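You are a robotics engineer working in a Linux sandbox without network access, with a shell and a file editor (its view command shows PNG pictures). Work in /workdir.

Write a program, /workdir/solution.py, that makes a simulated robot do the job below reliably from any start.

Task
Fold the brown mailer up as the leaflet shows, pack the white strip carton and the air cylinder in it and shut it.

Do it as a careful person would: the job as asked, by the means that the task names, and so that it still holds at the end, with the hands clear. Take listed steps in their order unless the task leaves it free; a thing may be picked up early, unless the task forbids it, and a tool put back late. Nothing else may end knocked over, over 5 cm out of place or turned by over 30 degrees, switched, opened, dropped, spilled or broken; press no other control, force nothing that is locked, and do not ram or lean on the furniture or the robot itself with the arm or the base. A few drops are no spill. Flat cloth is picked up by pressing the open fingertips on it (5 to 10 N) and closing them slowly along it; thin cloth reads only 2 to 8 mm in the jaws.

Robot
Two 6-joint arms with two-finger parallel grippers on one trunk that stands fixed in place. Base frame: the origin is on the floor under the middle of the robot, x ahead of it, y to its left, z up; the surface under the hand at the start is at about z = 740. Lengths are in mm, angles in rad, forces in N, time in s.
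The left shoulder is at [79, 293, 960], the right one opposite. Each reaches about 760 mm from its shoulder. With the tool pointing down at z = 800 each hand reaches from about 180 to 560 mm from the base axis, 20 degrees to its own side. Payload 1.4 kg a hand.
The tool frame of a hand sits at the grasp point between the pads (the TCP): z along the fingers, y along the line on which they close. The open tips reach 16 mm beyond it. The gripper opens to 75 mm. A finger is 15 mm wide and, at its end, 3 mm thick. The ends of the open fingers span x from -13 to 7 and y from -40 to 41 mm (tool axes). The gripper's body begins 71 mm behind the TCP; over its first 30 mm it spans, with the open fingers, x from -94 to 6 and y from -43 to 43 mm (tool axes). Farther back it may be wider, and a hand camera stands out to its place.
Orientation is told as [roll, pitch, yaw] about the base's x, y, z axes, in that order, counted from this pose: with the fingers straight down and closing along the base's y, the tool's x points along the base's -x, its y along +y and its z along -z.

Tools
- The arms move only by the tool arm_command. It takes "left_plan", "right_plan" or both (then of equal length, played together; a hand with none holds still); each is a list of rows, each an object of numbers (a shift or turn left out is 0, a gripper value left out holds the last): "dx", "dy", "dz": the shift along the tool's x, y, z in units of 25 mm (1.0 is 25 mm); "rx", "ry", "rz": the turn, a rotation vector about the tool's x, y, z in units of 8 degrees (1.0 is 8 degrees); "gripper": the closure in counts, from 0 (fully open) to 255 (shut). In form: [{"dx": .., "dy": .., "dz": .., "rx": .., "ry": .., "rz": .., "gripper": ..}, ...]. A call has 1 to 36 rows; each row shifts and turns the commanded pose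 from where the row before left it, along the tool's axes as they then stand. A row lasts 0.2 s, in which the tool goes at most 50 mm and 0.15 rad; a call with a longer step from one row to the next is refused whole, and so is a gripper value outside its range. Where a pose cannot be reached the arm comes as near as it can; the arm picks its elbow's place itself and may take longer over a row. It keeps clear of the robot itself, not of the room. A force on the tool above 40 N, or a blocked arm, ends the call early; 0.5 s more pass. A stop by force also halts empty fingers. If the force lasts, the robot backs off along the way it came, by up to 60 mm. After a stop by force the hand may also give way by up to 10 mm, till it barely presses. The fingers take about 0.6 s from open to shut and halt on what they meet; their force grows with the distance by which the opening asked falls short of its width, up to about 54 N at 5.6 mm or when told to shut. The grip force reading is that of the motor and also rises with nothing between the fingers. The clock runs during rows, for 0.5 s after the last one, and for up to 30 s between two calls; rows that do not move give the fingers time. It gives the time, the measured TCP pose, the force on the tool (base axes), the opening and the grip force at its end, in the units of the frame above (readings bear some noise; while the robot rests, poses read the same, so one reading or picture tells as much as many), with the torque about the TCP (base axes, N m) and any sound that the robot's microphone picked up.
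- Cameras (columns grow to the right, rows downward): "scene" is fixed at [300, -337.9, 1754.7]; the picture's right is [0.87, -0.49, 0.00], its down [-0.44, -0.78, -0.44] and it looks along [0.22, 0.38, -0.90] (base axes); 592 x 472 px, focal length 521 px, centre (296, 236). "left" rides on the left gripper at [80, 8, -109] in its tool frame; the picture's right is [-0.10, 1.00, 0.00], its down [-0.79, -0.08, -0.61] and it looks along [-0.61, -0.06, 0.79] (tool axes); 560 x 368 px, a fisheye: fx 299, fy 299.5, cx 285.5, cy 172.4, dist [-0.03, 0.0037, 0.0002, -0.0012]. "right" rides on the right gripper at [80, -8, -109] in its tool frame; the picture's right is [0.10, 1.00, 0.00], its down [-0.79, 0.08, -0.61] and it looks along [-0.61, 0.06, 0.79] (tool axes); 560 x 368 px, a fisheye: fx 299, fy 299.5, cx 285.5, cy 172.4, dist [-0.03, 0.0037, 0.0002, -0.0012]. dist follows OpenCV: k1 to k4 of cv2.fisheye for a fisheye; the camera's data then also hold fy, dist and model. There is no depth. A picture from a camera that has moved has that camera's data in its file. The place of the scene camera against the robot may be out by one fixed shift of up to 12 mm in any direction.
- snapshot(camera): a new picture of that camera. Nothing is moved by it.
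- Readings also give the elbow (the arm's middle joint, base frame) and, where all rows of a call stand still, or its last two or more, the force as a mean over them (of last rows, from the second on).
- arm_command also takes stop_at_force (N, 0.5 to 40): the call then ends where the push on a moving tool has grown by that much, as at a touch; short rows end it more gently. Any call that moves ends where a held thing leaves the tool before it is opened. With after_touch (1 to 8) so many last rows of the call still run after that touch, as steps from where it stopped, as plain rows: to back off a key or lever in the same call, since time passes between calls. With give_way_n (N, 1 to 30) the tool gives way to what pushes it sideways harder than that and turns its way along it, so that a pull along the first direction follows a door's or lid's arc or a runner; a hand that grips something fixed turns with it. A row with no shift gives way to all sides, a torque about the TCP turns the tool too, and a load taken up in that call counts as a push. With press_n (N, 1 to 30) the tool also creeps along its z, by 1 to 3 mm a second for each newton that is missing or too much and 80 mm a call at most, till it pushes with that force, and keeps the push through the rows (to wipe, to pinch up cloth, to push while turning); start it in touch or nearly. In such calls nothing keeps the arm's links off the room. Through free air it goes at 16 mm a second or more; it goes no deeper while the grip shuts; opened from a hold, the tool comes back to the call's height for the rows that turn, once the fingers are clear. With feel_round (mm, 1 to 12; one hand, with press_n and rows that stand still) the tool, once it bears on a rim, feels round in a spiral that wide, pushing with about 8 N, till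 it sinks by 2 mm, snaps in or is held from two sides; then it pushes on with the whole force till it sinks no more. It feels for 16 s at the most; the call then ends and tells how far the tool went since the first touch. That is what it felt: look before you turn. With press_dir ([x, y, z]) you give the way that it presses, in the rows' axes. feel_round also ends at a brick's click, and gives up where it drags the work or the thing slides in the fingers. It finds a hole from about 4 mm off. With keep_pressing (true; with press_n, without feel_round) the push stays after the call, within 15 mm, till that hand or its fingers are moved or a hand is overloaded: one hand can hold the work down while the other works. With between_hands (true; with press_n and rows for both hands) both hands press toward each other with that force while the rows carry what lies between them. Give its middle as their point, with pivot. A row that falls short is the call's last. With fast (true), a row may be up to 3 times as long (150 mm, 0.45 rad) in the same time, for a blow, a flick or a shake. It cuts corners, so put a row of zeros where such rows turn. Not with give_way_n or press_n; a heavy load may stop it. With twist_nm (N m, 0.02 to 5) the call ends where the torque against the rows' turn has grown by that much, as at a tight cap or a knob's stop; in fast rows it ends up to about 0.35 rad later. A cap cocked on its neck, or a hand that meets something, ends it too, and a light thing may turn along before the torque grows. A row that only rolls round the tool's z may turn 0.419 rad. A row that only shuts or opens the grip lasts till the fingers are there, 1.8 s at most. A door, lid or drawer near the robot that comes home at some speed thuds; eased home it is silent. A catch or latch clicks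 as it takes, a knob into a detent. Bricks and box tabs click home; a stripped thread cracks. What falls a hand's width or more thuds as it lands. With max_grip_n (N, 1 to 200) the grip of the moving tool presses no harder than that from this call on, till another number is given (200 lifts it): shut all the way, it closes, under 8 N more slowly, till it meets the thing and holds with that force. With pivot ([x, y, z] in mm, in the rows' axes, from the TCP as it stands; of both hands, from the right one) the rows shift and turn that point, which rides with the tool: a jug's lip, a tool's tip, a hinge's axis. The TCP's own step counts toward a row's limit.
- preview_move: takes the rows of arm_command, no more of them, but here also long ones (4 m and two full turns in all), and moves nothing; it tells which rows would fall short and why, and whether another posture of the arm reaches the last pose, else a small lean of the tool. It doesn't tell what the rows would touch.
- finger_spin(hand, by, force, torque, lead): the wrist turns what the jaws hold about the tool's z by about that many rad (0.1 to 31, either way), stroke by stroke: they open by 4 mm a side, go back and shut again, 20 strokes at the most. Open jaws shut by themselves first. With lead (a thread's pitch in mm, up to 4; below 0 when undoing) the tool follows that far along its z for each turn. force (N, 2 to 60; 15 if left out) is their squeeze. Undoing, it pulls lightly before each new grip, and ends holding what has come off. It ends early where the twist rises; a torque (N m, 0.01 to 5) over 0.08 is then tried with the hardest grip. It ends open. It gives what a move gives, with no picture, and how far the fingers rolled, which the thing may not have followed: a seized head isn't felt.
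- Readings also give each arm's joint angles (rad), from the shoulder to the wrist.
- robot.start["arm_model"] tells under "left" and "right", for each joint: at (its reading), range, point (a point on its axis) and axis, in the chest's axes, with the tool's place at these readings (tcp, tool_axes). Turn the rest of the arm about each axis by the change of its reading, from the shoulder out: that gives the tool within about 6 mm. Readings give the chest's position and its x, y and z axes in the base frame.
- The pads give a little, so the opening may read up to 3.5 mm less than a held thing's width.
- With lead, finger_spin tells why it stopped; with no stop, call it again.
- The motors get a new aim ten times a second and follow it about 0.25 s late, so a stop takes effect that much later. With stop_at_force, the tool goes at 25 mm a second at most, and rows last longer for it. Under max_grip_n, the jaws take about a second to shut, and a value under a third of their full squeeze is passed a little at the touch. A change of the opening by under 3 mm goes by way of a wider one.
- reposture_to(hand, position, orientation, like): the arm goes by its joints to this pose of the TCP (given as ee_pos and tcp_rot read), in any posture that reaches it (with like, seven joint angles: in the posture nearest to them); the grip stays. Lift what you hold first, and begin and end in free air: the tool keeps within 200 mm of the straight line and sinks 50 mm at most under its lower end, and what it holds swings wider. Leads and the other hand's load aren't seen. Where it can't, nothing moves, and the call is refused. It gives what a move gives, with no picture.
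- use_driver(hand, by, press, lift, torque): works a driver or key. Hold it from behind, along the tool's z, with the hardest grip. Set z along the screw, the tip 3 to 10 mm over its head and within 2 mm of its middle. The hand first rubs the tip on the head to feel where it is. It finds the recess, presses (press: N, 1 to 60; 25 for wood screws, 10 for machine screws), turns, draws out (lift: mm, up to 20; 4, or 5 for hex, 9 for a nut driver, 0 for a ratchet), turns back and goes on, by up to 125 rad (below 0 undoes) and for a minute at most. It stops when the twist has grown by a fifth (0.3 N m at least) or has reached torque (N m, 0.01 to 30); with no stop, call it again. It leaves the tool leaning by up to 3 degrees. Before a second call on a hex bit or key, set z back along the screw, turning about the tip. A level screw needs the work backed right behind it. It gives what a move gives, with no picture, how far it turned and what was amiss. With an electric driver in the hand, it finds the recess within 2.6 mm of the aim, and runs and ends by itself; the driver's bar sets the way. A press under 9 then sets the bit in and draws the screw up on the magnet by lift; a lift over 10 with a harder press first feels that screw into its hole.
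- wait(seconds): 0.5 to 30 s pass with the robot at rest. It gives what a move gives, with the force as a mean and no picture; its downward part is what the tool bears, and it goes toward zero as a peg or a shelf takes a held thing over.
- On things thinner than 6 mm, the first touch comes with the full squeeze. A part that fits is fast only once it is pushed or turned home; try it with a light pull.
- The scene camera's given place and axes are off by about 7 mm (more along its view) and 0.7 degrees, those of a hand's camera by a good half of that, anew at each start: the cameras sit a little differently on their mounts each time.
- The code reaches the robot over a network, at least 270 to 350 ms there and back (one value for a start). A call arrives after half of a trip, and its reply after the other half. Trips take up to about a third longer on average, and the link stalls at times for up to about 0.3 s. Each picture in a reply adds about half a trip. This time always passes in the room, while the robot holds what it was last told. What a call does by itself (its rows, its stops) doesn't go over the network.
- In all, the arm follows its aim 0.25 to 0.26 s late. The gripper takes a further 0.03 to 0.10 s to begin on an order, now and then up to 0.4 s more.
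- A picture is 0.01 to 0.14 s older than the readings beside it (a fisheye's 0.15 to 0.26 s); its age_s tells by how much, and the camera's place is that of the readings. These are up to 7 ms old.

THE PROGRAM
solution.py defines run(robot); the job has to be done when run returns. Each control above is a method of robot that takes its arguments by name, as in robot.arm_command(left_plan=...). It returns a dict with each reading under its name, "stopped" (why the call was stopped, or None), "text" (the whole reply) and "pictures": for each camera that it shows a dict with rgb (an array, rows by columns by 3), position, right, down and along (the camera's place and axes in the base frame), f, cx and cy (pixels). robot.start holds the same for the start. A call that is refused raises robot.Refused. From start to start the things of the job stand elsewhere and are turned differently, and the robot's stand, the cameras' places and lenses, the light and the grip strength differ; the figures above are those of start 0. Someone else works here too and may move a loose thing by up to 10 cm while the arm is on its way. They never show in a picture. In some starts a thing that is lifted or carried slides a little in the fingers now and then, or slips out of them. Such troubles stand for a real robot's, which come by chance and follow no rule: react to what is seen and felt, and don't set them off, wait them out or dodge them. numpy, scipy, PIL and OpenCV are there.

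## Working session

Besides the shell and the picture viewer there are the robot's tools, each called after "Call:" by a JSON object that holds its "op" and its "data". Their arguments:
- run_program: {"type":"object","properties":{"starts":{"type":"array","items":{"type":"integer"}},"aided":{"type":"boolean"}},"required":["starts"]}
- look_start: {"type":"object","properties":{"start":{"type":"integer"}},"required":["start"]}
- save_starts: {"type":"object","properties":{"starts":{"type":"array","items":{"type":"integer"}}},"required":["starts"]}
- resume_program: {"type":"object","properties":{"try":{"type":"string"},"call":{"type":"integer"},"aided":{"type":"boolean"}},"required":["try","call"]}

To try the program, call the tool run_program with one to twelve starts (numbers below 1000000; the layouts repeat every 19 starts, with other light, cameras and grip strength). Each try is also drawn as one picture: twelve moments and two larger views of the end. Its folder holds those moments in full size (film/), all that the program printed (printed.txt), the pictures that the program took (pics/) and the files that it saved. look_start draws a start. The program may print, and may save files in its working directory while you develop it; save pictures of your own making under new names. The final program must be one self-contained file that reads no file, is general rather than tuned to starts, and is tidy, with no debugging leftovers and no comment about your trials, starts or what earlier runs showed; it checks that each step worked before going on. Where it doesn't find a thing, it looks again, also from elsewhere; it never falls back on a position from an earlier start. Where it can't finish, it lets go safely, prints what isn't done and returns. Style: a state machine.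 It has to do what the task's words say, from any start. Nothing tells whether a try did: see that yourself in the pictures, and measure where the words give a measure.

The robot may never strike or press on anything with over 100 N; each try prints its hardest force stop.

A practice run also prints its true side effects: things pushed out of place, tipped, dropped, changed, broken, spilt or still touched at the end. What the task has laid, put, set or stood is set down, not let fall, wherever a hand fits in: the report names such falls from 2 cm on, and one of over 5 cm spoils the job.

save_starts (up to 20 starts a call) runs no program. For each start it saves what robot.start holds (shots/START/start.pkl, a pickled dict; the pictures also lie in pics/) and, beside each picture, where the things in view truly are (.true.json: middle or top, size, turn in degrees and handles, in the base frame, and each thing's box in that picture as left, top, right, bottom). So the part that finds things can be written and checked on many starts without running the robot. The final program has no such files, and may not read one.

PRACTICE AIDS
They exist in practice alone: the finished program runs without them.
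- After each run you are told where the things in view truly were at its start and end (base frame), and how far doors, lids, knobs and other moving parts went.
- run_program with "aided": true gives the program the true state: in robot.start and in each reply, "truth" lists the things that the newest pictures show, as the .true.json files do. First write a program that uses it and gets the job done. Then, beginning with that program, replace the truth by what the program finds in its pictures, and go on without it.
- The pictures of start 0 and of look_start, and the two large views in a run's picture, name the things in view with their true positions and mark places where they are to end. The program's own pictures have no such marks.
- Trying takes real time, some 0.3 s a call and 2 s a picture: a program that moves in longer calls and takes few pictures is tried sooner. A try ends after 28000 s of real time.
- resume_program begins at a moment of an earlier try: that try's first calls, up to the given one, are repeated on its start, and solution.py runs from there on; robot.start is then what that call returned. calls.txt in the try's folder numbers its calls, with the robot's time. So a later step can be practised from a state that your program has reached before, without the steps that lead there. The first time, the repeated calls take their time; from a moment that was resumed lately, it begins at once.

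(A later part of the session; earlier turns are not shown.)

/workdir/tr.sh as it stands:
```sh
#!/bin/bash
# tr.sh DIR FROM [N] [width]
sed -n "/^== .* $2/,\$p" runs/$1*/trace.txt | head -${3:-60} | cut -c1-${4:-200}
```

```bash
cd /workdir; ./tr.sh 068_start209 crease_front 40 150; awk '/def crease_back/{f=1} /def slide/{exit} f{print}' src/e_job.py | grep -v '^ *#[@%]'
```

```text
== 88 crease_front t=197 13:36:53
89 crease_fr:7 r(-140,15,75)d(4,3,-1)F(1,1,-1)w0 M(341,-54,89.7 t1 z1) B=39
90 crease_fr:9 l(266,0,64)d(1,1,1)F(-3,3,1)w2g54 M(338,-53,88.9 t14 z15) B=26 lid=7
91 scoop:3 r(-130,15,14)d(-1,-0,-1)F(-0,0,-1)w56
92 scoop:4 r(-105,15,14)d(-1,0,-1)F(-0,-1,-1)w56
93 pinch:2 r(-87,15,73)d(0,2,-3)F(1,0,0)w56 M(338,-52,89.1 t17 z18) B=29
94 pinch:3 r(-87,15,73)d(0,1,-3)F(0,-0,-0)w2g54 M(338,-50,88.9 t25 z28) B=34 F=1 lid=9
95 crease_fr:12 l(320,-10,160)d(-2,-1,-1)F(-0,1,-1)w50 M(338,-51,88.9 t26 z27) B=26 lid=8
96 crease_fr:15 r(-90,15,33)d(4,-0,3)F(-1,-3,0)w3g54 M(339,-50,88.9 t6 z6) F=35
97 crease_fr:18 r(-145,15,80)d(-0,2,-2)F(-0,-2,-3)w30 M(339,-45,89.4 t22 z23) F=14 lid=7
98 pin_from_:4 r(-35,15,115)d(-1,2,1)F(-2,4,-0)w0 M(339,-44,89.1 t25 z26) B=25
99 pin_from_:5 r(-20,15,17)d(1,-1,0)F(1,4,3)w0 M(338,-46,89.7)
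100 pin_from_:6 r(-20,15,3)d(-3,3,-6)F(-1,1,19)w0
101 see:3 #22 scene
   see 0.98 19501 M(336,-51,89.6) err(-1.7,-1.7,0.5)
   see 0.60 18618 M(338,-57,90.1) err(-8.4,-4.4,1.0)
   see 0.92 19574 M(336,-51,89.7) err(-2.4,-2.0,0.6)
   see 0.95 19530 M(336,-51,89.6) err(-1.5,-1.7,0.5) F=1/14 B=27/25 tilt=2/?
== 101 back_wall t=225 13:37:40
102 back_wall:17 l(121,10,27)d(0,-2,2)F(2,1,2)w0 M(338,-46,89.5) B=31 lid=10
103 back_wall:20 l(21,10,37)d(0,1,-3)F(10,3,9)w0 B=140 LBe=-8 lid=4 RBe=-8
104 back_wall:21 M(338,-47,89.7) F=13 LBe=-10 RBe=-10
105 back_wall:23 l(90,10,55)d(1,-1,-1)F(-0,-1,-2)w0 M(338,-47,89.9) B=82 LBe=-1 lid=7 RBe=-1
106 see:3 #23 scene
   see 0.93 9267 M(336,-51,89.7) err(-1.1,-2.1,0.4)
   see 0.73 7626 M(336,-53,89.8) err(-2.4,-2.1,0.5)
   see 0.96 9214 M(336,-51,89.6) err(-0.4,-1.9,0.3) B=84/82 tilt=3/?
== 106 back_wall t=246 13:38:11
== 106 front_wall t=246 13:38:11
ERROR KeyError('front') [('run', 2064), ('work', 962), ('marked', 2058), ('step', 974), ('front_wall', 1504)]
    def crease_back(self):
        """Raises the back wall by the lid's far edge, to give it a first bend."""
        arc = lambda *angles, **how: by_edge(0, BACK, angles, **how)
        self.expect({'back': 26, 'lid': 7, 'tilt': 0}, {'back': 26, 'lid': 7, 'tilt': 25})
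        self.pin_from_front()
        self.take_edge('left', ('back', 'lid', 'flap'), BACK, (29, 13, 4), arc(12, 4, 2))
        self.move({'left': [*[arc(a, b, 0, pull=3) for a, b in ((18, 6), (28, 3), (40, 3), (53, 3), (66, 3)) if a > self.angles.get('back', 0)],
                            arc(82, 1, 0, pull=2)]}, step=12)
        self.move({'left': [arc(66, 0, 0), arc(48, 0, 0)]}, step=20)
        self.check_pinch('left')
        self.angles.update(back=26, lid=7, tilt=0)
        return 'crease_front'

    def check_pinch(self, hand):
        if self.arms.width(hand) < 1.2:
            raise Trouble(f'the card is not in the {hand} hand')

    def crease_front(self):
        """Tips the blank by its lid, so that the right hand can take the front wall and give it a first bend."""
        x, tip = -15, 26
        arc = lambda *angles, **how: by_edge(0, BACK, angles, **how)
        if not 1.2 < self.arms.width('left') < 6:
            return 'crease_back'
        self.expect({'front': 14}, {'front': 14, 'tilt': 25}, {'tilt': 25})
        self.move({'right': [Way((-15, 30, 20), lean(55)), Way((x, 140, 75), lean(50))]})
        self.move({'left': [arc(32, 0, 0), arc(17, 0, 0)]}, step=12)
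        if not self.scoop('right', 120, 14, by_edge(x, (-59, 121.5), [tip])):
            raise Trouble('the front wall was not caught')
        self.move({'left': [arc(17, 0, 0, width=50), arc(22, 0, 0, deep=-20, width=50).but(R=lean(60)), Way((10, 320, 160), lean(46))]}, step=20)
        bend = lambda angle, **how: by_edge(x, FRONT, [angle], **how)
        self.move({'right': [bend(32), bend(45, down=2.5)]}, step=8)
        self.check_pinch('right')
        self.move({'right': [bend(30), bend(30, width=30), bend(30, deep=-20, width=30), Way((x, 145, 80), lean(45))]}, step=12)
        self.pin_from_front()
        self.expect({'front': 14, 'back': 25}, {'front': 14, 'back': 25, 'tilt': 22})
        self.see(shift=15, turn=4)
        return 'back_wall'

    def draw_forward(self, far):
        """Slides the pinned blank away from the robot under the right hand's fingertips."""
        tip = Way((-15, 20, CARD), lean(10), push=(0, 0, -7), width=0)
        self.move({'right': [tip, tip.but(push=(3.5, 0, -7)), tip.but(push=(3.5, 0, -7)).shifted(x=far), tip.shifted(x=far)]}, step=10)
        self.box = pose((far, 0, 0)) @ self.box
        self.move({'right': [tip.but(push=(0, 0, 0)), tip.but(P=(-15, 30, 115), push=(0, 0, 0))]}, step=15)
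        self.pin_from_front()
        self.expect({'back': 25})
        self.see(shift=25, turn=6)

    def back_wall(self):
        """Pushes the back wall far over and holds it there, so that it springs back to about upright.

        The lid's near wing has to rise past the robot's shoulders.
        """
        x, start = -10, self.angles['back']
        if start > 72:
            return 'front_wall'
        room = apply(self.box, (211, 145, 0))[0] - SHOULDERS
        if room < 0 and self.visits['back_wall'] < 4:
            self.pin_from_front()
            self.draw_forward(15 - room)
            return 'back_wall'
        self.expect({'back': 81, 'tilt': 0})
        push = lambda *steps: [on_wall(x, 59, a, 52, lean(out), f, width=0) for a, out, f in steps if a > start]
        ways = push((48, 72, 0), (60, 68, 1), (75, 60, 3), (88, 52, 5), (100, 45, 6), (115, 35, 7), (128, 25, 8), (140, 15, 12))
        self.pin_from_front()
        self.move({'left': [Way((25, 300, 150), lean(46), width=0), Way((25, 295, 75), lean(46)), Way((20, 245, 42), lean(58)),
                            Way((10, 205, 28), lean(70)), Way((x, 121, 27), lean(70))]})
        self.move({'left': ways}, step=8)
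        self.arms.wait(8)
        self.move({'left': push((125, 25, 4), (105, 40, 2), (84, 50, 0)) + [Way((x, 90, 55), lean(50))]}, step=12)
        self.see()
        return 'back_wall'

    def front_wall(self):
        """The same for the front wall, while the left hand pins the base from over the lid."""
        x, start = np.clip(314 - apply(self.frame, (0, -59, 0))[0], -32, 0), self.angles['front']
        if start > 72:
            return 'turn_back'
        self.expect({'front': 82})
        push = lambda *steps: [on_wall(x, 59, a, 51, lean(out, 0, tilt), f, width=0) for a, out, tilt, f in steps if a > start]
        under = lambda r, off: on_wall(x, 59, start, r, lean(54), off=off, width=0)
        hold = Way((x + 77, 10, CARD), lean(0, 0, 3), width=0)
        clear = [Way((-15, 30, 25), lean(50))] * self.arms.presses('right') + [Way((x, 145, 75), lean(50), width=0), Way((x, 142, 18), lean(56))]
        self.move({'left': OVER_LID + [Way((20, 0, 110), lean(0, 0, 10)), hold.shifted(z=14)], 'right': clear}, rest=1)
        self.press('left', hold, 22, -2)
        self.move({'right': [Way((x, 132, 4), lean(54), width=0), under(51, 8.5)]}, step=8)
        self.move({'right': push((25, 58, 0, 3), (48, 62, 0, 3.5), (70, 60, 8, 4), (90, 58, 12, 4.5), (110, 56, 12, 5.5), (126, 53, 12, 7), (140, 50, 12, 10))}, step=8, turn=.08)
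        self.arms.wait(8)
        self.move({'right': push((125, 52, 12, 4), (105, 52, 10, 2), (84, 50, 8, 0)) + [Way((x, 105, 62), lean(45))]}, step=12)
        self.move({'left': [hold, Way((35, 5, 130), lean(0, 0, 15)), *OVER_LID[:1:-1], Way((-60, 330, 200), lean(0, 0, 10))],
                   'right': [Way((-10, 140, 95), lean(25))]})
        self.see()
        self.arms.anchor()
        return 'front_wall'
```

```bash
cd /workdir && for s in 202 199; do ./tr.sh 068_start$s tuck 62 130 | grep -v "anchor\|take_wedg:17\|see_flap\|stand_a" | awk '/^   see/{n++; if(n%3!=0) next} {print}' | sed '/TROUBLE/q'; done; for r in runs/068_start*; do echo ${r: -3} $(grep -h "bend_flap:10\|finish_be:8" $r/trace.txt | grep -o "flap=[0-9]*\|lid=[0-9]*\|finish\|bend_flap"); done
```

```text
== 392 tuck t=929 13:55:07
395 bend_flap:3 l(55,73,219)d(1,1,-1)F(1,1,-1)w50 flap=-1 lid=6
396 bend_flap:4 l(55,73,219)d(-1,0,-2)F(-0,0,-0)w2 M(374,7,1.0 t0 z1) lid=8
397 bend_flap:10 l(7,73,156)d(-4,1,-4)F(-1,0,5)w3 M(382,7,-3.0) flap=94 F=83 LFe=90 Lo=90 lid=27 Rt=78
398 take_wedg:8 r(20,0,148)d(1,1,4)F(1,0,0)w70 M(382,7,-3.4) B=86 lid=26
   see 0.89 22664 M(384,11,-2.9) err(0.2,-0.2,0.4) lid=26/26 flap=95/94
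400 finish_be:8 l(9,73,153)d(-4,2,-6)F(-0,0,7)w3 M(385,7,-4.1) flap=96 lid=29
   see 0.91 22213 M(386,12,-3.8) err(-0.1,0.4,0.2) lid=28/29 flap=97/96
402 finish_be:8 l(11,73,151)d(-3,2,-6)F(-1,3,5)w3 M(386,7,-4.7 t0 z1) flap=99
403 take_wedg:10 r(41,-0,146)d(1,-3,-2)F(-0,-0,4)w43 M(386,7,-4.6) flap=100
404 take_wedg:11 l(10,73,152)d(-3,1,-7)F(1,1,1)w8 M(386,8,-3.9) flap=104 lid=28 Rw=85
405 take_wedg:12 l(15,200,225)d(-0,0,1)F(-3,-1,-1)w50 Li=102 RBe=90 Ri=101 Ro=90
406 take_wedg:16 r(41,-0,146)d(2,-4,-3)F(-3,-1,4)w38 flap=106 lid=29
   see 0.83 26132 M(390,9,-3.9) err(2.1,-3.0,-0.1) lid=28/29 flap=108/106
   flap 106 depth 10
409 take_wedg:16 r(41,-0,149)d(1,-3,-5)F(-2,-0,3)w38 flap=107
   see 0.85 25933 M(389,10,-4.0) err(1.8,-2.2,-0.2) lid=28/29 flap=108/107
   flap 106 depth 10
412 take_wedg:16 r(41,-0,150)d(-1,-3,-6)F(-2,-1,2)w38 lid=28
   see 0.83 25811 M(389,10,-3.9) err(1.7,-2.8,-0.1) lid=27/28 flap=109/107
   flap 108 depth 11
415 take_wedg:16 r(41,-0,152)d(-0,-3,-7)F(-1,0,4)w37 flap=109 lid=27
   see 0.84 25535 M(389,9,-4.0) err(2.1,-3.0,-0.2) lid=27/27 flap=110/109
   flap 109 depth 11
418 take_wedg:16 r(41,-0,153)d(-0,-4,-7)F(-3,-1,2)w36 flap=111 lid=26
   see 0.83 25053 M(389,10,-4.0) err(1.6,-2.4,-0.1) lid=26/26 flap=112/111
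   flap 111 depth 12
TROUBLE 420 tuck lid and flap are not between the jaws [('tuck', 1934), ('take_wedge', 1908)]
== 392 tuck t=937 13:56:34
395 bend_flap:3 l(55,73,219)d(1,2,-2)F(-3,-1,-0)w50 flap=-1 lid=6
396 bend_flap:4 l(55,73,219)d(2,2,-1)F(2,0,-0)w2 M(386,17,3.0 t0 z1) lid=7
397 bend_flap:10 l(7,73,156)d(-1,2,-3)F(-1,1,1)w3 M(392,18,0.0 t1 z2) flap=99 F=83 LFe=90 Lo=90 lid=23
398 take_wedg:8 r(20,0,148)d(0,-0,5)F(-0,-0,0)w70 B=87
   see 0.81 22581 M(395,13,-0.0) err(-1.4,-4.2,-0.3) lid=22/23 flap=98/99
400 finish_be:8 l(8,73,154)d(-1,1,-3)F(-1,0,2)w3 M(392,18,-0.3 t1 z2) flap=102
   see 0.87 22023 M(396,13,-0.2) err(-1.1,-4.0,-0.2) lid=22/23 flap=102/102
402 take_wedg:10 r(41,0,146)d(3,-3,3)F(-0,-0,6)w42 flap=103
403 take_wedg:11 l(8,73,156)d(-1,1,-4)F(-1,-0,-2)w8 M(393,16,-0.3) flap=100 lid=24
404 take_wedg:12 l(15,200,225)d(-0,-1,0)F(-4,-1,-0)w49 M(393,16,0.0) flap=101 RBe=90 Ri=100 Ro=90
405 take_wedg:16 r(41,0,146)d(1,-3,1)F(-2,-1,5)w38 flap=105
   see 0.81 26107 M(399,12,-0.4) err(1.5,-3.1,-0.7) lid=24/24 flap=106/105
   flap 105 depth 9
408 take_wedg:16 r(41,0,145)d(0,-3,0)F(-3,-1,5)w37 flap=108 lid=25
   see 0.73 25559 M(399,14,-0.3) err(1.6,-1.4,-0.6) lid=25/25 flap=110/108
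   flap 109 depth 11
411 take_wedg:16 r(41,0,146)d(-1,-3,-1)F(-2,-1,5)w37 lid=24
   see 0.75 25587 M(399,12,-0.4) err(1.2,-3.4,-0.7) lid=24/24 flap=111/108
   flap 110 depth 12
414 take_wedg:16 r(41,0,147)d(-2,-3,-0)F(-2,-0,5)w37 flap=109
   see 0.78 25287 M(399,12,-0.3) err(1.7,-4.0,-0.6) lid=23/24 flap=112/110
   flap 111 depth 13
417 take_wedg:16 r(41,0,147)d(-1,-3,-1)F(-2,1,4)w36 flap=113 lid=23
   see 0.77 24642 M(399,15,-0.4) err(1.7,-0.6,-0.6) lid=23/23 flap=114/113
   flap 113 depth 14
TROUBLE 419 tuck lid and flap are not between the jaws [('tuck', 1934), ('take_wedge', 1908)]
183 bend_flap flap=95 lid=24 finish flap=99 lid=25
184 bend_flap flap=102 lid=20
198
199 bend_flap flap=99 lid=23 finish flap=102 bend_flap flap=106 lid=18
200 bend_flap flap=102 lid=19
202 bend_flap flap=94 lid=27 finish flap=96 lid=29 finish flap=99 bend_flap flap=102 lid=21
203 bend_flap flap=98 lid=24 finish flap=102
204 bend_flap flap=100 lid=21
209
211 bend_flap flap=98 lid=24 finish flap=100 lid=25
213 bend_flap flap=99 lid=23
221 bend_flap flap=95 lid=25 finish flap=99
```

```bash
cd /workdir && ./tr.sh 068_start198 "crease_side right" 200 175 | grep -v "anchor\|scoop:[38]\|take_edge:2[17]\|stand_a" | sed '/TROUBLE 430/q'; awk '/def crease_side/{f=1} /def (inside|look_at|find)/{if(f)exit} f{print; n++} n>85{exit}' src/e_job.py | grep -v '^ *#[@%]'
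```

```text
== 313 crease_side right t=740 13:50:21
316 hold:3 l(-14,7,17)d(-3,-1,2)F(-1,1,1)w0 B=84 lid=6
317 hold:4 l(-14,7,3)d(-4,7,-4)F(-2,0,17)w0
318 take_edge:14 r(-6,-250,95)d(-1,1,-0)F(-4,0,0)w0
320 take_edge:22 r(-6,-235,0)d(-1,4,1)F(-1,-5,2)w0
321 take_edge:24 r(-6,-232,32)d(2,12,6)F(0,1,1)w0 Ri=1 Rt=1
322 take_edge:26 r(-6,-194,74)d(-1,-3,-1)F(4,-1,-2)w0
325 scoop:4 r(-6,-220,4)d(0,-12,-2)F(3,-8,0)w56
328 take_edge:22 r(-6,-235,0)d(-0,5,0)F(-0,-5,1)w0
329 take_edge:24 r(-6,-232,32)d(3,13,7)F(2,-0,-1)w0
330 take_edge:26 r(-6,-194,74)d(-1,-1,-3)F(4,-2,-2)w0
333 scoop:4 r(-6,-220,4)d(-1,-12,-2)F(1,-7,2)w56
336 take_edge:22 r(-6,-235,0)d(1,5,0)F(0,-5,-0)w0
337 take_edge:24 r(-6,-232,32)d(1,13,6)F(-3,1,1)w0 B=83 Ri=1 Rt=0
338 take_edge:26 r(-6,-194,74)d(-2,-0,-3)F(2,-1,-1)w0
341 scoop:4 r(-6,-220,4)d(-2,-11,-2)F(0,-6,3)w56 Ri=0
TROUBLE 342 crease_side right an edge of the blank could not be lifted [('crease_side', 1661), ('take_edge', 1411)]
crease_side right: an edge of the blank could not be lifted
343 let_go:6 l(-25,21,45)d(-1,-3,-0)F(3,-1,-2)w0 M(399,0,0.2) Lw=5
344 let_go:6 r(-6,-275,69)d(-3,2,-2)F(-0,0,-1)w75 M(399,-0,0.3) RBe=77
351 see:3 #40 scene
   see 0.63 21576 M(400,-2,0.6) err(0.1,-0.4,-0.1)
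   see 0.52 20358 M(398,-2,-0.1) err(-1.9,-0.8,-0.7)
   see 0.50 18152 M(399,-1,0.4) err(-0.6,-0.3,-0.3)
   see 0.60 21583 M(400,-1,0.5) err(0.1,-0.3,-0.1) Ro=2/? Rt=-0/? Ri=-6/?
352 overviews:9 r(-317,-590,305)d(1,1,-1)F(1,-1,-0)w75
353 overviews:10 #41 scene
354 overviews:12 r(-174,-538,305)d(0,-1,2)F(-1,1,-1)w75
   see 0.65 21592 M(400,-1,0.5) err(0.1,-0.3,-0.1)
   see 0.53 20364 M(398,-2,-0.0) err(-1.6,-0.7,-0.7)
   see 0.53 18137 M(399,-1,0.4) err(-0.4,-0.4,-0.2)
   see 0.62 21586 M(400,-1,0.5) err(0.1,-0.3,-0.1) Ro=2/? Rt=-0/? Ri=-6/?
   see 0.66 21599 M(400,-1,0.5) err(0.1,-0.3,-0.1)
   see 0.52 20312 M(398,-2,0.0) err(-1.5,-0.6,-0.6)
   see 0.52 18114 M(399,-1,0.4) err(-0.3,-0.3,-0.2)
   see 0.63 21593 M(399,-2,0.6) err(-0.2,-0.5,-0.0) B=85/? lid=4/? tilt=0/? F=89/? RFe=87/? RBe=82/? LFe=78/-0 LBe=81/90 Lo=89/90 Lt=72/78 Li=102/101 Ro=3/? Rt=-1/? Ri=-8/?
   see 0.65 21592 M(400,-1,0.5) err(0.1,-0.3,-0.1)
   see 0.52 20312 M(398,-2,0.0) err(-1.5,-0.6,-0.6)
   see 0.52 18114 M(399,-1,0.4) err(-0.3,-0.3,-0.2)
   see 0.68 21610 M(399,-2,0.5) err(-0.3,-0.7,-0.1) B=85/? lid=4/? tilt=-0/? F=89/? RFe=87/? RBe=81/? LFe=75/-0 LBe=79/90 Lo=89/90 Lt=44/78 Li=108/101 Ro=4/? Rt=-1/? Ri=-9/?
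   see 0.65 21592 M(400,-1,0.5) err(0.1,-0.3,-0.1)
   see 0.53 20364 M(398,-2,-0.0) err(-1.6,-0.7,-0.7)
   see 0.53 18137 M(399,-1,0.4) err(-0.4,-0.4,-0.2)
   see 0.62 21586 M(400,-1,0.5) err(0.1,-0.3,-0.1) Ro=2/? Rt=-0/? Ri=-6/?
== 354 crease_side right t=826 13:52:27
355 rise:7 l(-45,200,130)d(1,1,3)F(-1,-0,0)w75 r(-45,-200,130)d(4,-2,1)F(-1,1,1)w75 RBe=77 RFe=82 Ri=0
358 hold:3 l(-14,7,17)d(-2,-1,3)F(-3,2,2)w0 M(399,0,0.2) B=83 F=31 lid=6
359 hold:4 l(-14,7,3)d(-4,6,-4)F(1,1,16)w0
360 take_edge:14 r(-6,-250,95)d(-0,1,0)F(-3,0,0)w0 M(399,-0,0.3) Ri=0
362 take_edge:22 r(-6,-235,0)d(0,6,0)F(-4,-5,2)w0 M(399,0,0.0)
363 take_edge:24 r(-6,-232,32)d(1,2,2)F(6,-5,-2)w0 Ri=7 Ro=10 Rt=7
364 take_edge:26 r(-6,-194,74)d(-1,-5,-6)F(3,-2,-2)w0 Ri=11 Ro=25 Rt=12
367 scoop:4 r(-6,-220,4)d(0,-1,-2)F(2,-1,-2)w56
368 pinch:2 r(-6,-203,55)d(-0,2,-2)F(3,-2,-2)w56 Ri=2 Ro=14 Rt=3
369 pinch:3 r(-6,-203,55)d(0,-0,-2)F(1,-0,0)w2g58 Ri=6 Ro=22 Rt=6
370 crease_si:12 r(-6,-118,114)d(-1,-7,-1)F(0,-3,-2)w2g58 M(399,-0,-0.2 t0 z1) RBe=87 Ri=4 Ro=76 Rt=5
371 crease_si:13 M(399,-0,-0.3 t0 z1)
372 crease_si:15 r(-6,-184,72)d(-1,1,2)F(-0,-2,4)w2g58 M(399,-0,0.0) RBe=78 Ri=22 Ro=28 Rt=14
373 rise:7 l(-45,200,130)d(-2,1,-4)F(1,-1,-2)w0 M(399,0,0.0) Lw=5
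374 crease_si:19 r(-6,-149,46)d(-2,0,-3)F(-1,-2,3)w2g58 M(396,2,-0.0) B=83 Ri=106 Rt=10
375 crease_si:20 M(396,2,0.1) Ri=107
376 crease_si:22 r(-6,-145,85)d(-2,-2,-5)F(-0,-0,0)w2g58 M(395,5,0.0 t1 z2) LBe=90 Ri=75 Ro=28 Rt=4
377 crease_si:24 r(-20,-215,150)d(1,1,-1)F(2,0,0)w45 M(395,6,0.0) Ri=61 Ro=20 Rt=1
378 rise:7 l(-45,200,130)d(-1,0,-3)F(1,1,-1)w0 r(-45,-200,130)d(0,0,-1)F(3,1,1)w45
379 see:3 #42 scene lid=6
384 overviews:9 r(-318,-589,305)d(-0,-0,2)F(0,0,-0)w74
385 overviews:10 #43 scene
386 overviews:12 r(-174,-537,305)d(-0,1,-2)F(-1,-1,0)w74
   see 0.62 18155 M(396,5,0.8) err(0.8,-0.2,0.2)
   see 0.51 16442 M(397,5,0.9) err(1.2,0.1,0.3)
   see 0.51 15056 M(397,5,0.9) err(1.4,0.2,0.3)
   see 0.62 18171 M(396,5,0.8) err(0.8,-0.2,0.2) Ro=19/? Rt=1/? Ri=62/?
   see 0.62 18132 M(396,5,0.8) err(0.8,-0.2,0.2)
   see 0.52 16440 M(397,5,0.9) err(1.2,0.1,0.3)
   see 0.51 15065 M(397,5,1.0) err(1.3,0.2,0.3)
   see 0.82 21460 M(393,4,0.9) err(-2.1,-1.0,0.3) B=82/? lid=7/? tilt=0/? F=35/? RFe=87/? RBe=81/? LFe=84/-0 LBe=82/90 Lo=89/90 Lt=72/78 Li=102/101 Ro=21/? Rt=-2/? Ri=60/?
== 386 crease_side right t=907 13:54:22
== 386 roll_side right t=907 13:54:22
387 rise:7 l(-45,200,130)d(1,2,1)F(0,1,0)w75 r(-45,-200,130)d(0,-1,-3)F(-3,-0,-1)w74 RBe=78 RFe=82 Ri=61 Ro=20 Rt=1
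390 hold:3 l(-14,7,17)d(0,-0,-1)F(-2,2,1)w0 B=83 F=31 lid=6
391 hold:4 l(-14,7,3)d(-1,6,-5)F(-0,-0,17)w0
392 roll_side:17 r(20,-197,59)d(-0,1,2)F(-1,-2,1)w50 M(395,6,0.2) Ro=20
393 roll_side:19 r(20,-99,92)d(-1,1,1)F(1,-3,-0)w55 RBe=84 Ri=81 Ro=59 Rt=4
394 roll_side:21 r(20,-78,88)d(1,3,2)F(4,-3,-1)w57 RBe=88 Ri=73 Ro=81 Rt=2
395 roll_side:21 r(20,-69,81)d(1,2,3)F(1,-1,-0)w56 RBe=90 RFe=89 Ri=72 Ro=90
396 roll_side:23 r(20,-65,75)d(-2,1,-2)F(-0,-1,-0)w52 RFe=90 Ri=86 Rt=5
397 roll_side:23 r(21,-65,69)d(-7,1,-6)F(1,-1,1)w46 RFe=89 Ri=101 Rt=7
398 roll_side:23 r(25,-66,64)d(-11,2,-7)F(-1,-1,2)w46 RBe=89 Ri=107 Ro=89 Rt=8
399 roll_side:23 r(29,-69,59)d(-14,2,-7)F(-2,-1,0)w41 RFe=88 Ri=116 Ro=88 Rt=9
400 roll_side:23 r(32,-73,52)d(-15,0,-7)F(2,1,-1)w35 B=84 Ri=128 Rt=8
401 roll_side:23 r(34,-77,46)d(-13,2,-6)F(2,-1,-0)w29 RBe=90 RFe=90 Ri=136 Ro=90
402 roll_side:23 r(34,-84,41)d(-12,4,-4)F(-3,-3,2)w25g6 Ri=135 Rt=16
403 roll_side:25 r(20,-82,34)d(2,2,3)F(-0,1,3)w24 Ri=134 Rt=19
404 rise:7 l(-45,200,130)d(-3,2,-0)F(1,-1,-1)w0 M(396,6,0.2) Lw=5 lid=6
405 latch:5 r(-38,-100,92)d(-1,-1,2)F(-1,0,-0)w15 M(402,2,0.5 t0 z1) F=30 Ri=124 Rt=45 stopped: stopped in row 2 (right hand): the held thing left the tool; the commanded pose
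406 latch:5 r(-38,-100,92)d(1,-1,1)F(-0,1,2)w15 M(404,2,0.7 t0 z1) Rt=44
407 latch:6 r(-38,-100,70)d(11,5,13)F(0,-0,3)w8g36 M(417,12,0.7 t2 z4) Lo=90 Ri=123 Rt=56
408 latch:9 r(-38,-100,66)d(10,4,9)F(2,1,7)w10 M(417,11,0.5 t0 z1) Ri=120 Rt=58
409 latch:9 r(-38,-100,66)d(12,5,9)F(0,-1,1)w10 M(419,12,0.5 t1 z4) Ri=118 Rt=60 stopped: stopped in row 4 (right hand): the held thing left the tool; the commanded pose is no
410 latch:9 r(-38,-100,66)d(12,5,10)F(1,0,0)w10 M(419,12,0.7 t1 z4) Ri=119 stopped: stopped in row 3 (right hand): the held thing left the tool; the commanded pose is now the 
411 latch:9 r(-38,-100,66)d(13,5,9)F(-1,1,1)w9 M(420,12,0.7 t1 z4) Ri=118 Rt=61 stopped: stopped in row 5 (right hand): the held thing left the tool; the commanded pose is now
412 latch:9 r(-38,-100,66)d(12,4,9)F(0,1,-1)w10 M(419,11,0.5 t1 z3) stopped: stopped in row 3 (right hand): the held thing left the tool; the commanded pose is now the measure
413 latch:9 r(-38,-100,66)d(10,4,8)F(0,-1,1)w10 M(417,9,0.5 t0 z1) Lw=5 stopped: stopped in row 4 (right hand): the held thing left the tool; the commanded pose is now the mea
414 latch:9 r(-38,-100,66)d(12,5,9)F(-0,0,1)w9 M(421,11,0.2 t1 z3) Lo=90 stopped: stopped in row 4 (right hand): the held thing left the tool; the commanded pose is now the me
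415 latch:9 r(-38,-100,66)d(15,5,10)F(1,0,1)w9 M(423,13,0.7 t2 z5) stopped: stopped in row 3 (right hand): the held thing left the tool; the commanded pose is now the measured
416 latch:9 r(-38,-100,66)d(14,5,9)F(-0,-0,0)w9 M(422,12,0.5 t1 z4) stopped: stopped in row 3 (right hand): the held thing left the tool; the commanded pose is now the measure
417 latch:9 r(-38,-100,66)d(12,5,8)F(-0,-1,0)w10 M(422,10,0.0 t1 z3) stopped: stopped in row 4 (right hand): the held thing left the tool; the commanded pose is now the measur
TROUBLE 417 roll_side right a move was cut short (stopped in row 4 (right hand): the held thing left the tool; the commanded pos [('roll_side', 1706), ('latch', 1719), ('move'
roll_side right: a move was cut short (stopped in row 4 (right hand): the held thing left the tool; the commanded pose is now the measured one)
418 let_go:6 l(-60,216,170)d(0,-1,-3)F(1,-1,-1)w0 M(420,9,0.2 t1 z1) Lw=5
419 let_go:6 r(11,-94,52)d(-3,-0,-6)F(3,1,-3)w75 M(410,14,-5.9) RBe=83 RFe=83 Ri=79 Ro=55 Rt=34
426 see:3 #44 scene
   see 0.59 16947 M(408,14,-5.4) err(-2.6,-0.7,0.0)
   see 0.78 18270 M(408,14,-5.3) err(-2.5,-0.7,0.0)
   see 0.45 14333 M(411,14,-5.3) err(0.4,0.1,0.1)
   see 0.80 18308 M(408,14,-5.4) err(-1.9,-0.6,0.0) Ro=52/? Rt=9/? Ri=69/? RFe=87/? RBe=81/? B=83/? F=34/?
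== 426 roll_side right t=984 13:56:18
427 slide:4 r(-90,0,38)d(2,2,13)F(-0,-0,2)w40 B=84 F=30 RBe=82 RFe=83 Ri=79 Ro=51 Rt=34 right hand out of reach, approached as far as the arm can: row 35 (row 35: the arm woul
428 slide:4 r(-90,0,38)d(2,2,13)F(-1,0,0)w40 right hand out of reach, approached as far as the arm can: row 1 (row 1: the arm would meet the robot's body; short by 11.0 mm and
429 slide:5 r(-90,0,38)d(2,2,13)F(1,-1,0)w0g44 right hand out of reach, approached as far as the arm can: row 1 (row 1: the arm would meet the robot's body; short by 10.0 mm a
430 slide:5 r(-90,0,38)d(2,2,13)F(-0,0,1)w0g45 right hand out of reach, approached as far as the arm can: row 1 (row 1: the arm would meet the robot's body; short by 9.0 mm an
TROUBLE 430 roll_side right the front wall was missed [('roll_side', 1691), ('ready', 1577), ('slide', 1535)]
    def crease_side(self, hand):
        """Raises a side wall by its edge, then bends the inner wall against the outer one."""
        arc = lambda outer, bend, **how: by_edge(-6, SIDE, (outer, bend / 2, bend / 2), tilt=24, **how)
        names = [f'{hand} {part}' for part in ('outer', 'top', 'inner')]
        if self.angles.get(names[1], 0) + self.angles.get(names[2], 0) > 40:
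            return f'roll_side {hand}'
        self.ready()
        self.expect(dict(zip(names, (20, 0, 61))), dict(zip(names, (20, 0, 5))))
        self.hold(OTHER[hand])
        self.take_edge(hand, names, SIDE, (32, 8, 7), arc(24, 10))
        self.move({hand: [arc(45, 6, pull=2), arc(65, 4, pull=2), arc(82, 2, pull=1)]}, step=10)
        self.arms.wait(2)
        self.move({hand: [arc(55, 10), arc(25, 40, down=1.5)]}, step=10)
        self.check_pinch(hand)
        self.rise(OTHER[hand])
        self.move({hand: [arc(2, 65, down=2.5), arc(0, 90, down=3), arc(0, 118, down=3)]}, step=8)
        self.arms.wait(4)
        self.move({hand: [arc(15, 90, down=1), arc(35, 72)]}, step=10)
        self.move({hand: [arc(38, 72, width=45), arc(42, 66, deep=-25, width=45), Way((-20, 215, 150), lean(15, 0, 18))]}, step=15)
        self.review()
        return f'crease_side {hand}'

    def roll_side(self, hand):
        """One jaw stands the outer wall up, the other leads the inner wall over, and the palm presses its tabs home."""
        x, r = 20, 36
        names = [f'{hand} {part}' for part in ('outer', 'top', 'inner')]
        start = self.angles[names[0]]
        if start > 78:
            return 'crease_side right' if hand == 'left' else 'pack carton'
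        def lead(outer, bend, out, tilt, inward=0, down=0, width=None, off=2):
            angles = {'left outer': outer, 'left top': bend * bend / 400, 'left inner': bend - bend * bend / 400}
            way = on_panel('left inner', (x, SIDE[2] + r), angles, lean(out, 0, tilt), 0, off)
            width = width or (SIDE[0] + 2 - way.P[1]) / cosd(out)
            return way.but(at=(0, -width / 2, 16), push=(0, -inward, -down), width=width)
        self.ready()
        self.expect({**dict(zip(names, (90, 79, 100))), **dict.fromkeys((f'{hand} front ear', f'{hand} back ear'), 90), 'back': 84, 'front': 84},
                    dict(zip(names, (52, 37, 73))))
        self.hold(OTHER[hand])
        first = lead(start, 60, 58, 18, width=50, off=22)
        self.move({hand: [first.shifted(-30, 25, 70), first]})
        self.move({hand: [lead(start, 60, 58, 18, width=50)] + [lead(45, 66, 56, 22, 1.2, 0, 54)] * int(start < 40) + [lead(70, 72, 54, 26, 2, 0, 56)]}, step=9)
        self.firmly(hand, [lead(84, 72, 51, 30, 2.5, 0, 57), lead(90, 76, 47, 32, 2.5)], step=7)
        self.firmly(hand, [lead(90, bend, out, tilt, 2, down) for bend, out, tilt, down in
                           ((88, 40, 34, 1.5), (100, 33, 36, 2.5), (112, 28, 37, 3), (124, 23, 38, 3), (136, 18, 38, 2.5), (148, 13, 38, 2), (160, 8, 38, 1))], step=4)
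        self.move({hand: [lead(90, 161, 6, 38)]}, step=4)
        self.rise(OTHER[hand])
        self.latch(hand)
        self.review()
        return f'roll_side {hand}'

    def latch(self, hand):
        """Squeezes the double wall, which brings the tabs over their slots, and presses on it till they click."""
        clicks = self.arms.clicks
        palm = lambda z, width, force=0: Way((-38, 100, z), lean(0, 0, 47), (6, 0, -71), (0, 0, -force), width)
        self.move({hand: [palm(92, 15)]}, step=5, retries=8)
        self.move({hand: [palm(70, 15), palm(70, 9.5)]}, step=6, rest=2, retries=8)
        for force, width in zip([7, 14, 20] + [26.5] * 22, [9.5] * 4 + [8.8, 10.2, 9.2] * 7):
            with contextlib.suppress(Blocked):
                self.move({hand: [palm(66, width, force)]}, rest=3, retries=8)
            if self.arms.clicks > clicks:
                break
        else:
            self.move({hand: [palm(70, width)]}, step=8, retries=8)
            raise Trouble('the tabs did not click')
        self.move({hand: [palm(66, width), palm(75, width)]}, step=8, retries=8)
        self.move({hand: [palm(75, 28)]}, rest=2)
        self.move({hand: [palm(100, 28), Way((-10, 100, 100), lean(0, 0, 35))]}, step=20)

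    def bring_near(self, name, goals):
        """Parks an item anew if it can't be taken well with the grip that the goals need. Tells whether it did.

        If the mailer is in the hand's way even for that, it is slid to the other side first.
        """
        cost = self.holds(name, goals).cost
        if cost < 80:
```

```bash
cd /workdir && sed -n '/^== .* ears left/,/^== .* crease_side left/p' runs/068_start198/trace.txt | grep -v "anchor\|stand_a" | cut -c1-200 | head -60; awk '/def front_ear/{f=1} /def crease_side/{exit} f{print}' src/e_job.py | grep -v '^ *#[@%]'; sed -n '/    def go(/,/    def anchor/p' src/b_arm.py | grep -v '^ *#[@%]'
```

```text
== 205 ears left t=492 13:44:26
208 hold:3 r(-14,-7,17)d(-0,-0,1)F(-2,-0,2)w0 M(381,10,1.2) B=66 F=62 lid=6
209 hold:4 r(-14,-7,3)d(-8,-2,-5)F(-1,2,13)w0 M(380,10,1.1)
210 front_ear:3 l(-87,142,14)d(-3,-0,32)F(-1,1,-1)w0 M(382,8,0.5) F=54 stopped: stopped in row 12 (left hand): the force on the tool passed its limit at 40 N (the readings are from after the
TROUBLE 210 ears left a move was cut short (stopped in row 12 (left hand): the force on the tool passed its limit at 40 N  [('ears', 1645), ('front_ear', 1591), ('move', 983)]
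ears left: a move was cut short (stopped in row 12 (left hand): the force on the tool passed its limit at 40 N (the readings are from after the stop); the commanded pose is now the measured one)
211 let_go:6 l(-104,149,88)d(1,-0,-0)F(-0,1,-2)w0
212 let_go:6 r(-26,-19,46)d(-6,-5,-8)F(2,4,-2)w0
219 see:3 #35 scene
   see 0.90 30146 M(382,7,0.8) err(-0.4,0.1,0.2)
   see 0.69 29399 M(381,6,0.9) err(-1.4,-0.4,0.3)
   see 0.91 30196 M(383,7,0.8) err(0.3,0.4,0.2) LFe=-0/-0 LBe=-1/-1 B=66/? F=55/?
== 219 ears left t=521 13:44:57
220 rise:7 l(-45,200,130)d(-2,-1,2)F(0,0,2)w74 r(-45,-200,130)d(-2,-2,2)F(-4,-0,-0)w75 RBe=78 RFe=83
223 hold:3 r(-14,-7,17)d(1,-1,1)F(-3,-2,2)w0 M(382,8,0.5) B=66 F=54 lid=6
224 hold:4 r(-14,-7,3)d(-6,-4,-5)F(0,3,13)w0
225 front_ear:3 l(-87,142,14)d(-15,2,-3)F(-2,2,4)w0 M(383,5,-0.5) F=9 LFe=-1
226 front_ear:5 l(-37,119,40)d(5,-6,7)F(-2,0,1)w0 F=30
227 front_ear:7 l(-43,71,37)d(-12,-0,-3)F(-3,-0,1)w0
228 front_ear:8
229 front_ear:10 l(-40,166,48)d(-1,-0,-0)F(-3,0,0)w0
230 back_ear:3 l(90,142,17)d(-4,-1,-6)F(1,0,-2)w0
231 back_ear:5 l(37,121,41)d(-2,-2,-0)F(2,1,-3)w0 B=73 LBe=68
232 back_ear:7 l(44,68,38)d(10,2,6)F(-2,1,1)w0 B=58 LBe=133
233 back_ear:8
234 back_ear:10 l(19,166,55)d(-2,-2,-1)F(-1,-1,-2)w0 B=65 LBe=78
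235 rise:7 l(-45,200,130)d(-1,-1,-2)F(-4,0,-1)w0 r(-45,-200,130)d(-5,-2,-2)F(1,0,-2)w0 M(384,6,-1.0)
236 see:3 #36 scene
   see 0.89 11073 M(385,5,-0.3) err(0.4,0.4,0.0)
   see 0.78 10891 M(385,5,-0.4) err(0.6,0.4,0.0)
   see 0.89 11104 M(385,5,-0.3) err(0.3,0.5,0.0) LFe=45/-1 LBe=83/78 B=65/? F=68/?
== 236 ears left t=573 13:46:11
== 236 square t=573 13:46:11
239 hold:3 r(-14,-7,17)d(-2,-0,1)F(-3,-3,2)w0 M(384,6,-0.7) B=65 F=30 lid=6
240 hold:4 r(-14,-7,3)d(-8,-4,-5)F(1,2,15)w0 M(383,6,-0.7)
241 square:10 l(116,108,87)d(1,-0,2)F(6,1,-1)w0 M(383,5,-0.7) flap=-1
242 square:12 l(63,108,103)d(-1,4,-8)F(-2,1,-1)w0 M(383,5,-0.5) B=92 Lw=11 lid=2
243 square:14 l(93,170,97)d(-2,-2,-3)F(7,1,-2)w0 B=81 Lw=5 lid=6
244 square:17 l(-92,70,38)d(-2,2,-0)F(-2,1,1)w0
245 square:19 l(-63,70,48)d(16,-3,8)F(-0,-1,0)w0 Lw=5
246 square:21 l(-78,90,95)d(-1,2,-4)F(-0,-1,-1)w0
247 rise:7 l(-45,200,130)d(-2,-0,1)F(-4,0,-2)w0 r(-45,-200,130)d(-2,-2,-5)F(1,1,-1)w0 M(384,6,0.0)
248 see:3 #37 scene
   see 0.79 8521 M(385,5,-0.0) err(0.0,0.3,-0.6)
   see 0.67 8467 M(383,5,0.1) err(-1.3,0.2,-0.5)
   see 0.80 8523 M(385,5,-0.0) err(0.1,0.3,-0.6) B=81/? F=82/?
== 248 square t=602 13:46:47
== 248 crease_side left t=602 13:46:47
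    def front_ear(self, hand):
        at = lambda a, out, heading, back, f, off=4: on_panel('left front ear', (-83, 142), {**self.angles, 'left front ear': a}, lean(out, heading, 0, back), f, off, width=0)
        first = at(0, 10, 68, 20, 0, 18)
        self.move({hand: [first.shifted(z=70), first]})
        self.move({hand: [at(0, 10, 68, 20, 0), at(35, 15, 58, 18, 1), at(70, 25, 35, 16, 1.5)]}, step=9)
        self.move({hand: [at(95, 32, 15, 18, 1.5), at(120, 38, 0, 18, 1.5), at(140, 42, 0, 16, 2)]}, step=9)
        self.arms.wait(7)
        self.move({hand: [at(110, 40, 0, 18, 1), at(83, 40, 0, 18, 0, 10), at(83, 45, 0, 10, 0, 60).shifted(z=10)]}, step=15)

    def back_ear(self, hand):
        at = lambda a, out, tilt, f, off=6: on_panel('left back ear', (86, 142), {**self.angles, 'left back ear': a}, lean(out, 0, tilt), f, off, width=0)
        first = at(0, 62, -8, 0, 20)
        self.move({hand: [first.shifted(-60, 50, 15), first.shifted(0, 45, 10), first]})
        self.move({hand: [at(0, 62, -8, 0), at(35, 62, 0, 1), at(70, 62, 12, 2)]}, step=9)
        self.move({hand: [at(95, 62, 24, 2.5), at(120, 60, 30, 3), at(148, 63, 32, 4.5)]}, step=9)
        self.arms.wait(7)
        self.move({hand: [at(110, 60, 30, 1), at(83, 55, 20, 0, 12), at(83, 45, 15, 0, 60).shifted(-20, 0, 15)]}, step=15)

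    def square(self):
        """Pushes the front and back walls, which have given way, upright again."""
        hand = 'left'
        if min(self.angles['back'], self.angles['front']) > 75:
            return 'crease_side left'
        self.ready(14)
        self.expect({'back': 81, 'front': 82})
        self.hold('right')
        back = lambda a, y, f=0, off=8: on_panel('back', (160, y), {'back': a}, lean(62, 0, -10), f, off, width=0)
        self.move({hand: [back(66, 165, 0, 20).shifted(x=-50, z=-20), back(66, 165, 0, 16), back(66, 108, 0, 16)]}, step=20)
        self.move({hand: [back(93, 108, 1)]}, step=8, rest=2)
        self.move({hand: [back(78, 108), back(78, 170, 0, 12)]}, step=15)
        front = lambda a, y, f=0, off=4: on_panel('front', (-106, y), {'front': a}, lean(10, 62, 0, 20), f, off, width=0)
        self.move({hand: [Way((20, 180, 70), lean(40, 20, 0, 10)), front(66, 150, 0, 14).shifted(z=20), front(66, 70, 0, 14)]}, step=25)
        self.move({hand: [front(92, 70, 2)]}, step=8, rest=2)
        self.move({hand: [front(78, 70), front(78, 90, 0, 8).shifted(z=50)]}, step=15)
        self.review()
        return 'square'

    def ears(self, hand):
        front, back = f'{hand} front ear', f'{hand} back ear'
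        if min(self.angles.get(front, 0), self.angles.get(back, 0)) > 60:
            return 'ears left' if hand == 'right' else 'square'
        self.ready(14)
        self.expect({front: 87, back: 82, 'back': 65, 'front': 72})
        self.hold(OTHER[hand])
        if self.angles.get(front, 0) <= 60:
            self.front_ear(hand)
        if self.angles.get(back, 0) <= 60:
            self.back_ear(hand)
        self.review()
        return f'ears {hand}'

    def go(self, paths, step=35, turn=0.12, rest=0, retries=3, keep=False, **options):
        """Takes hands through their ways. With keep, a held thing that leaves the jaws ends the move."""
        rows = {h: r + r[-1:] * rest for h, r in self.rows(paths, step, turn).items()}
        while all(rows.values()):
            before = {h: [self.asked[h]] + [row[2] for row in r] for h, r in rows.items()}
            self.reading = self.robot.arm_command(**{h + '_plan': [self.row(h, *row) for row in r[:36]] for h, r in rows.items()}, **options)
            self.clicks += 'click' in self.reading['text']
            if self.reading['stopped']:
                rest_of = self.recover(rows, retries, keep)
                return self.go(rest_of, step, turn, rest, retries - 1, keep, **options)
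            done = 36
            for key, text in self.reading.items():
                if 'out of reach' in key:
                    done = self.fell_short(key.split()[0], text, before)
            rows = {h: r[done:] for h, r in rows.items()}

    def fell_short(self, hand, text, asked):
        """A row that fell short ends its call. A little is let pass; gives the number of rows that ran."""
        done = int(re.search(r'row (\d+)', text)[1])
        short = [float(v) for v in re.search(r'short by ([\d.]+) mm and ([\d.]+)', text).groups()]
        self.asked.update({h: poses[done] for h, poses in asked.items()})
        row = gap(asked[hand][done - 1], asked[hand][done])
        self.asked[hand] = blend(asked[hand][done], asked[hand][done - 1], min(1, max(short[0] / (row[0] + 1), short[1] / (row[1] + .02))))
        if short[0] > 25 or short[1] > .2:
            for h in asked:
                self.sync(h)
            raise Trouble(f'a pose is out of the {hand} arm\'s reach ({text})')
        return done

    def recover(self, rows, retries, keep):
        """After a stop both hands have let up. One that pinned the work presses again. Gives the ways that are left."""
        why = self.reading['stopped']
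        number, let_go = re.search(r'row (\d+)', why), 'left the tool' in why
        pressing = {h: self.way[h] for h in HANDS if h not in rows and self.presses(h)}
        for h in HANDS:
            self.sync(h)
        if let_go and keep:
            raise Slip('a thing slipped out of the jaws')
        if not (retries and (let_go or any(f'({h} hand)' in why for h in pressing))):
            raise (Blocked if 'blocked' in why else Trouble)(f'a move was cut short ({why})')
        for h, way in pressing.items():
            self.press(h, way)
        done = int(number[1]) if number else 36
        return {h: [row[0] for row in r[min(max(done - 2, 0), len(r) - 1):]] for h, r in rows.items()}

    def presses(self, hand):
        return bool(self.way[hand].push[2] < -10)

    def press(self, hand, way):
        """Sets a hand down on the work and builds up its push, less of it if the robot takes the arm for blocked."""
        for share in (1, .85, .7):
            with contextlib.suppress(Blocked):
                return self.go({hand: [way.but(push=(0, 0, 0)), way.but(push=share * way.push)]}, step=5, retries=1)
        raise Trouble(f'the {hand} hand could not pin the mailer')

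    def halfway(self, hand, a, b):
        """The way between two others, with the hand turned the way round that its wrist allows."""
        model, half = self.model[hand], a.toward(b, .5)
        q = np.mean([model.solve(way, EASY_JOINTS)[0] for way in (a, b)], axis=0)
        return min([half, half.but(R=half.R @ rz(180))], key=lambda w: gap(w.T, model.chain.fk(q))[1])

    def travel(self, hand, way, **how):
        self.go({hand: [self.halfway(hand, self.way[hand].but(push=(0, 0, 0)), way), way]}, **how)

    def row(self, hand, way, q, asked):
        D = inv(self.asked[hand]) @ asked
        v = np.r_[D[:3, 3] / 25, rotvec(D[:3, :3]) / math.radians(8)]
        row = dict(zip(('dx', 'dy', 'dz', 'rx', 'ry', 'rz'), v.round(5).tolist()))
        if way.width is not None:
            row['gripper'] = round(255 * (1 - way.width / OPEN))
        self.way[hand], self.q[hand], self.asked[hand] = way, q, asked
        return row

    def anchor(self):
```

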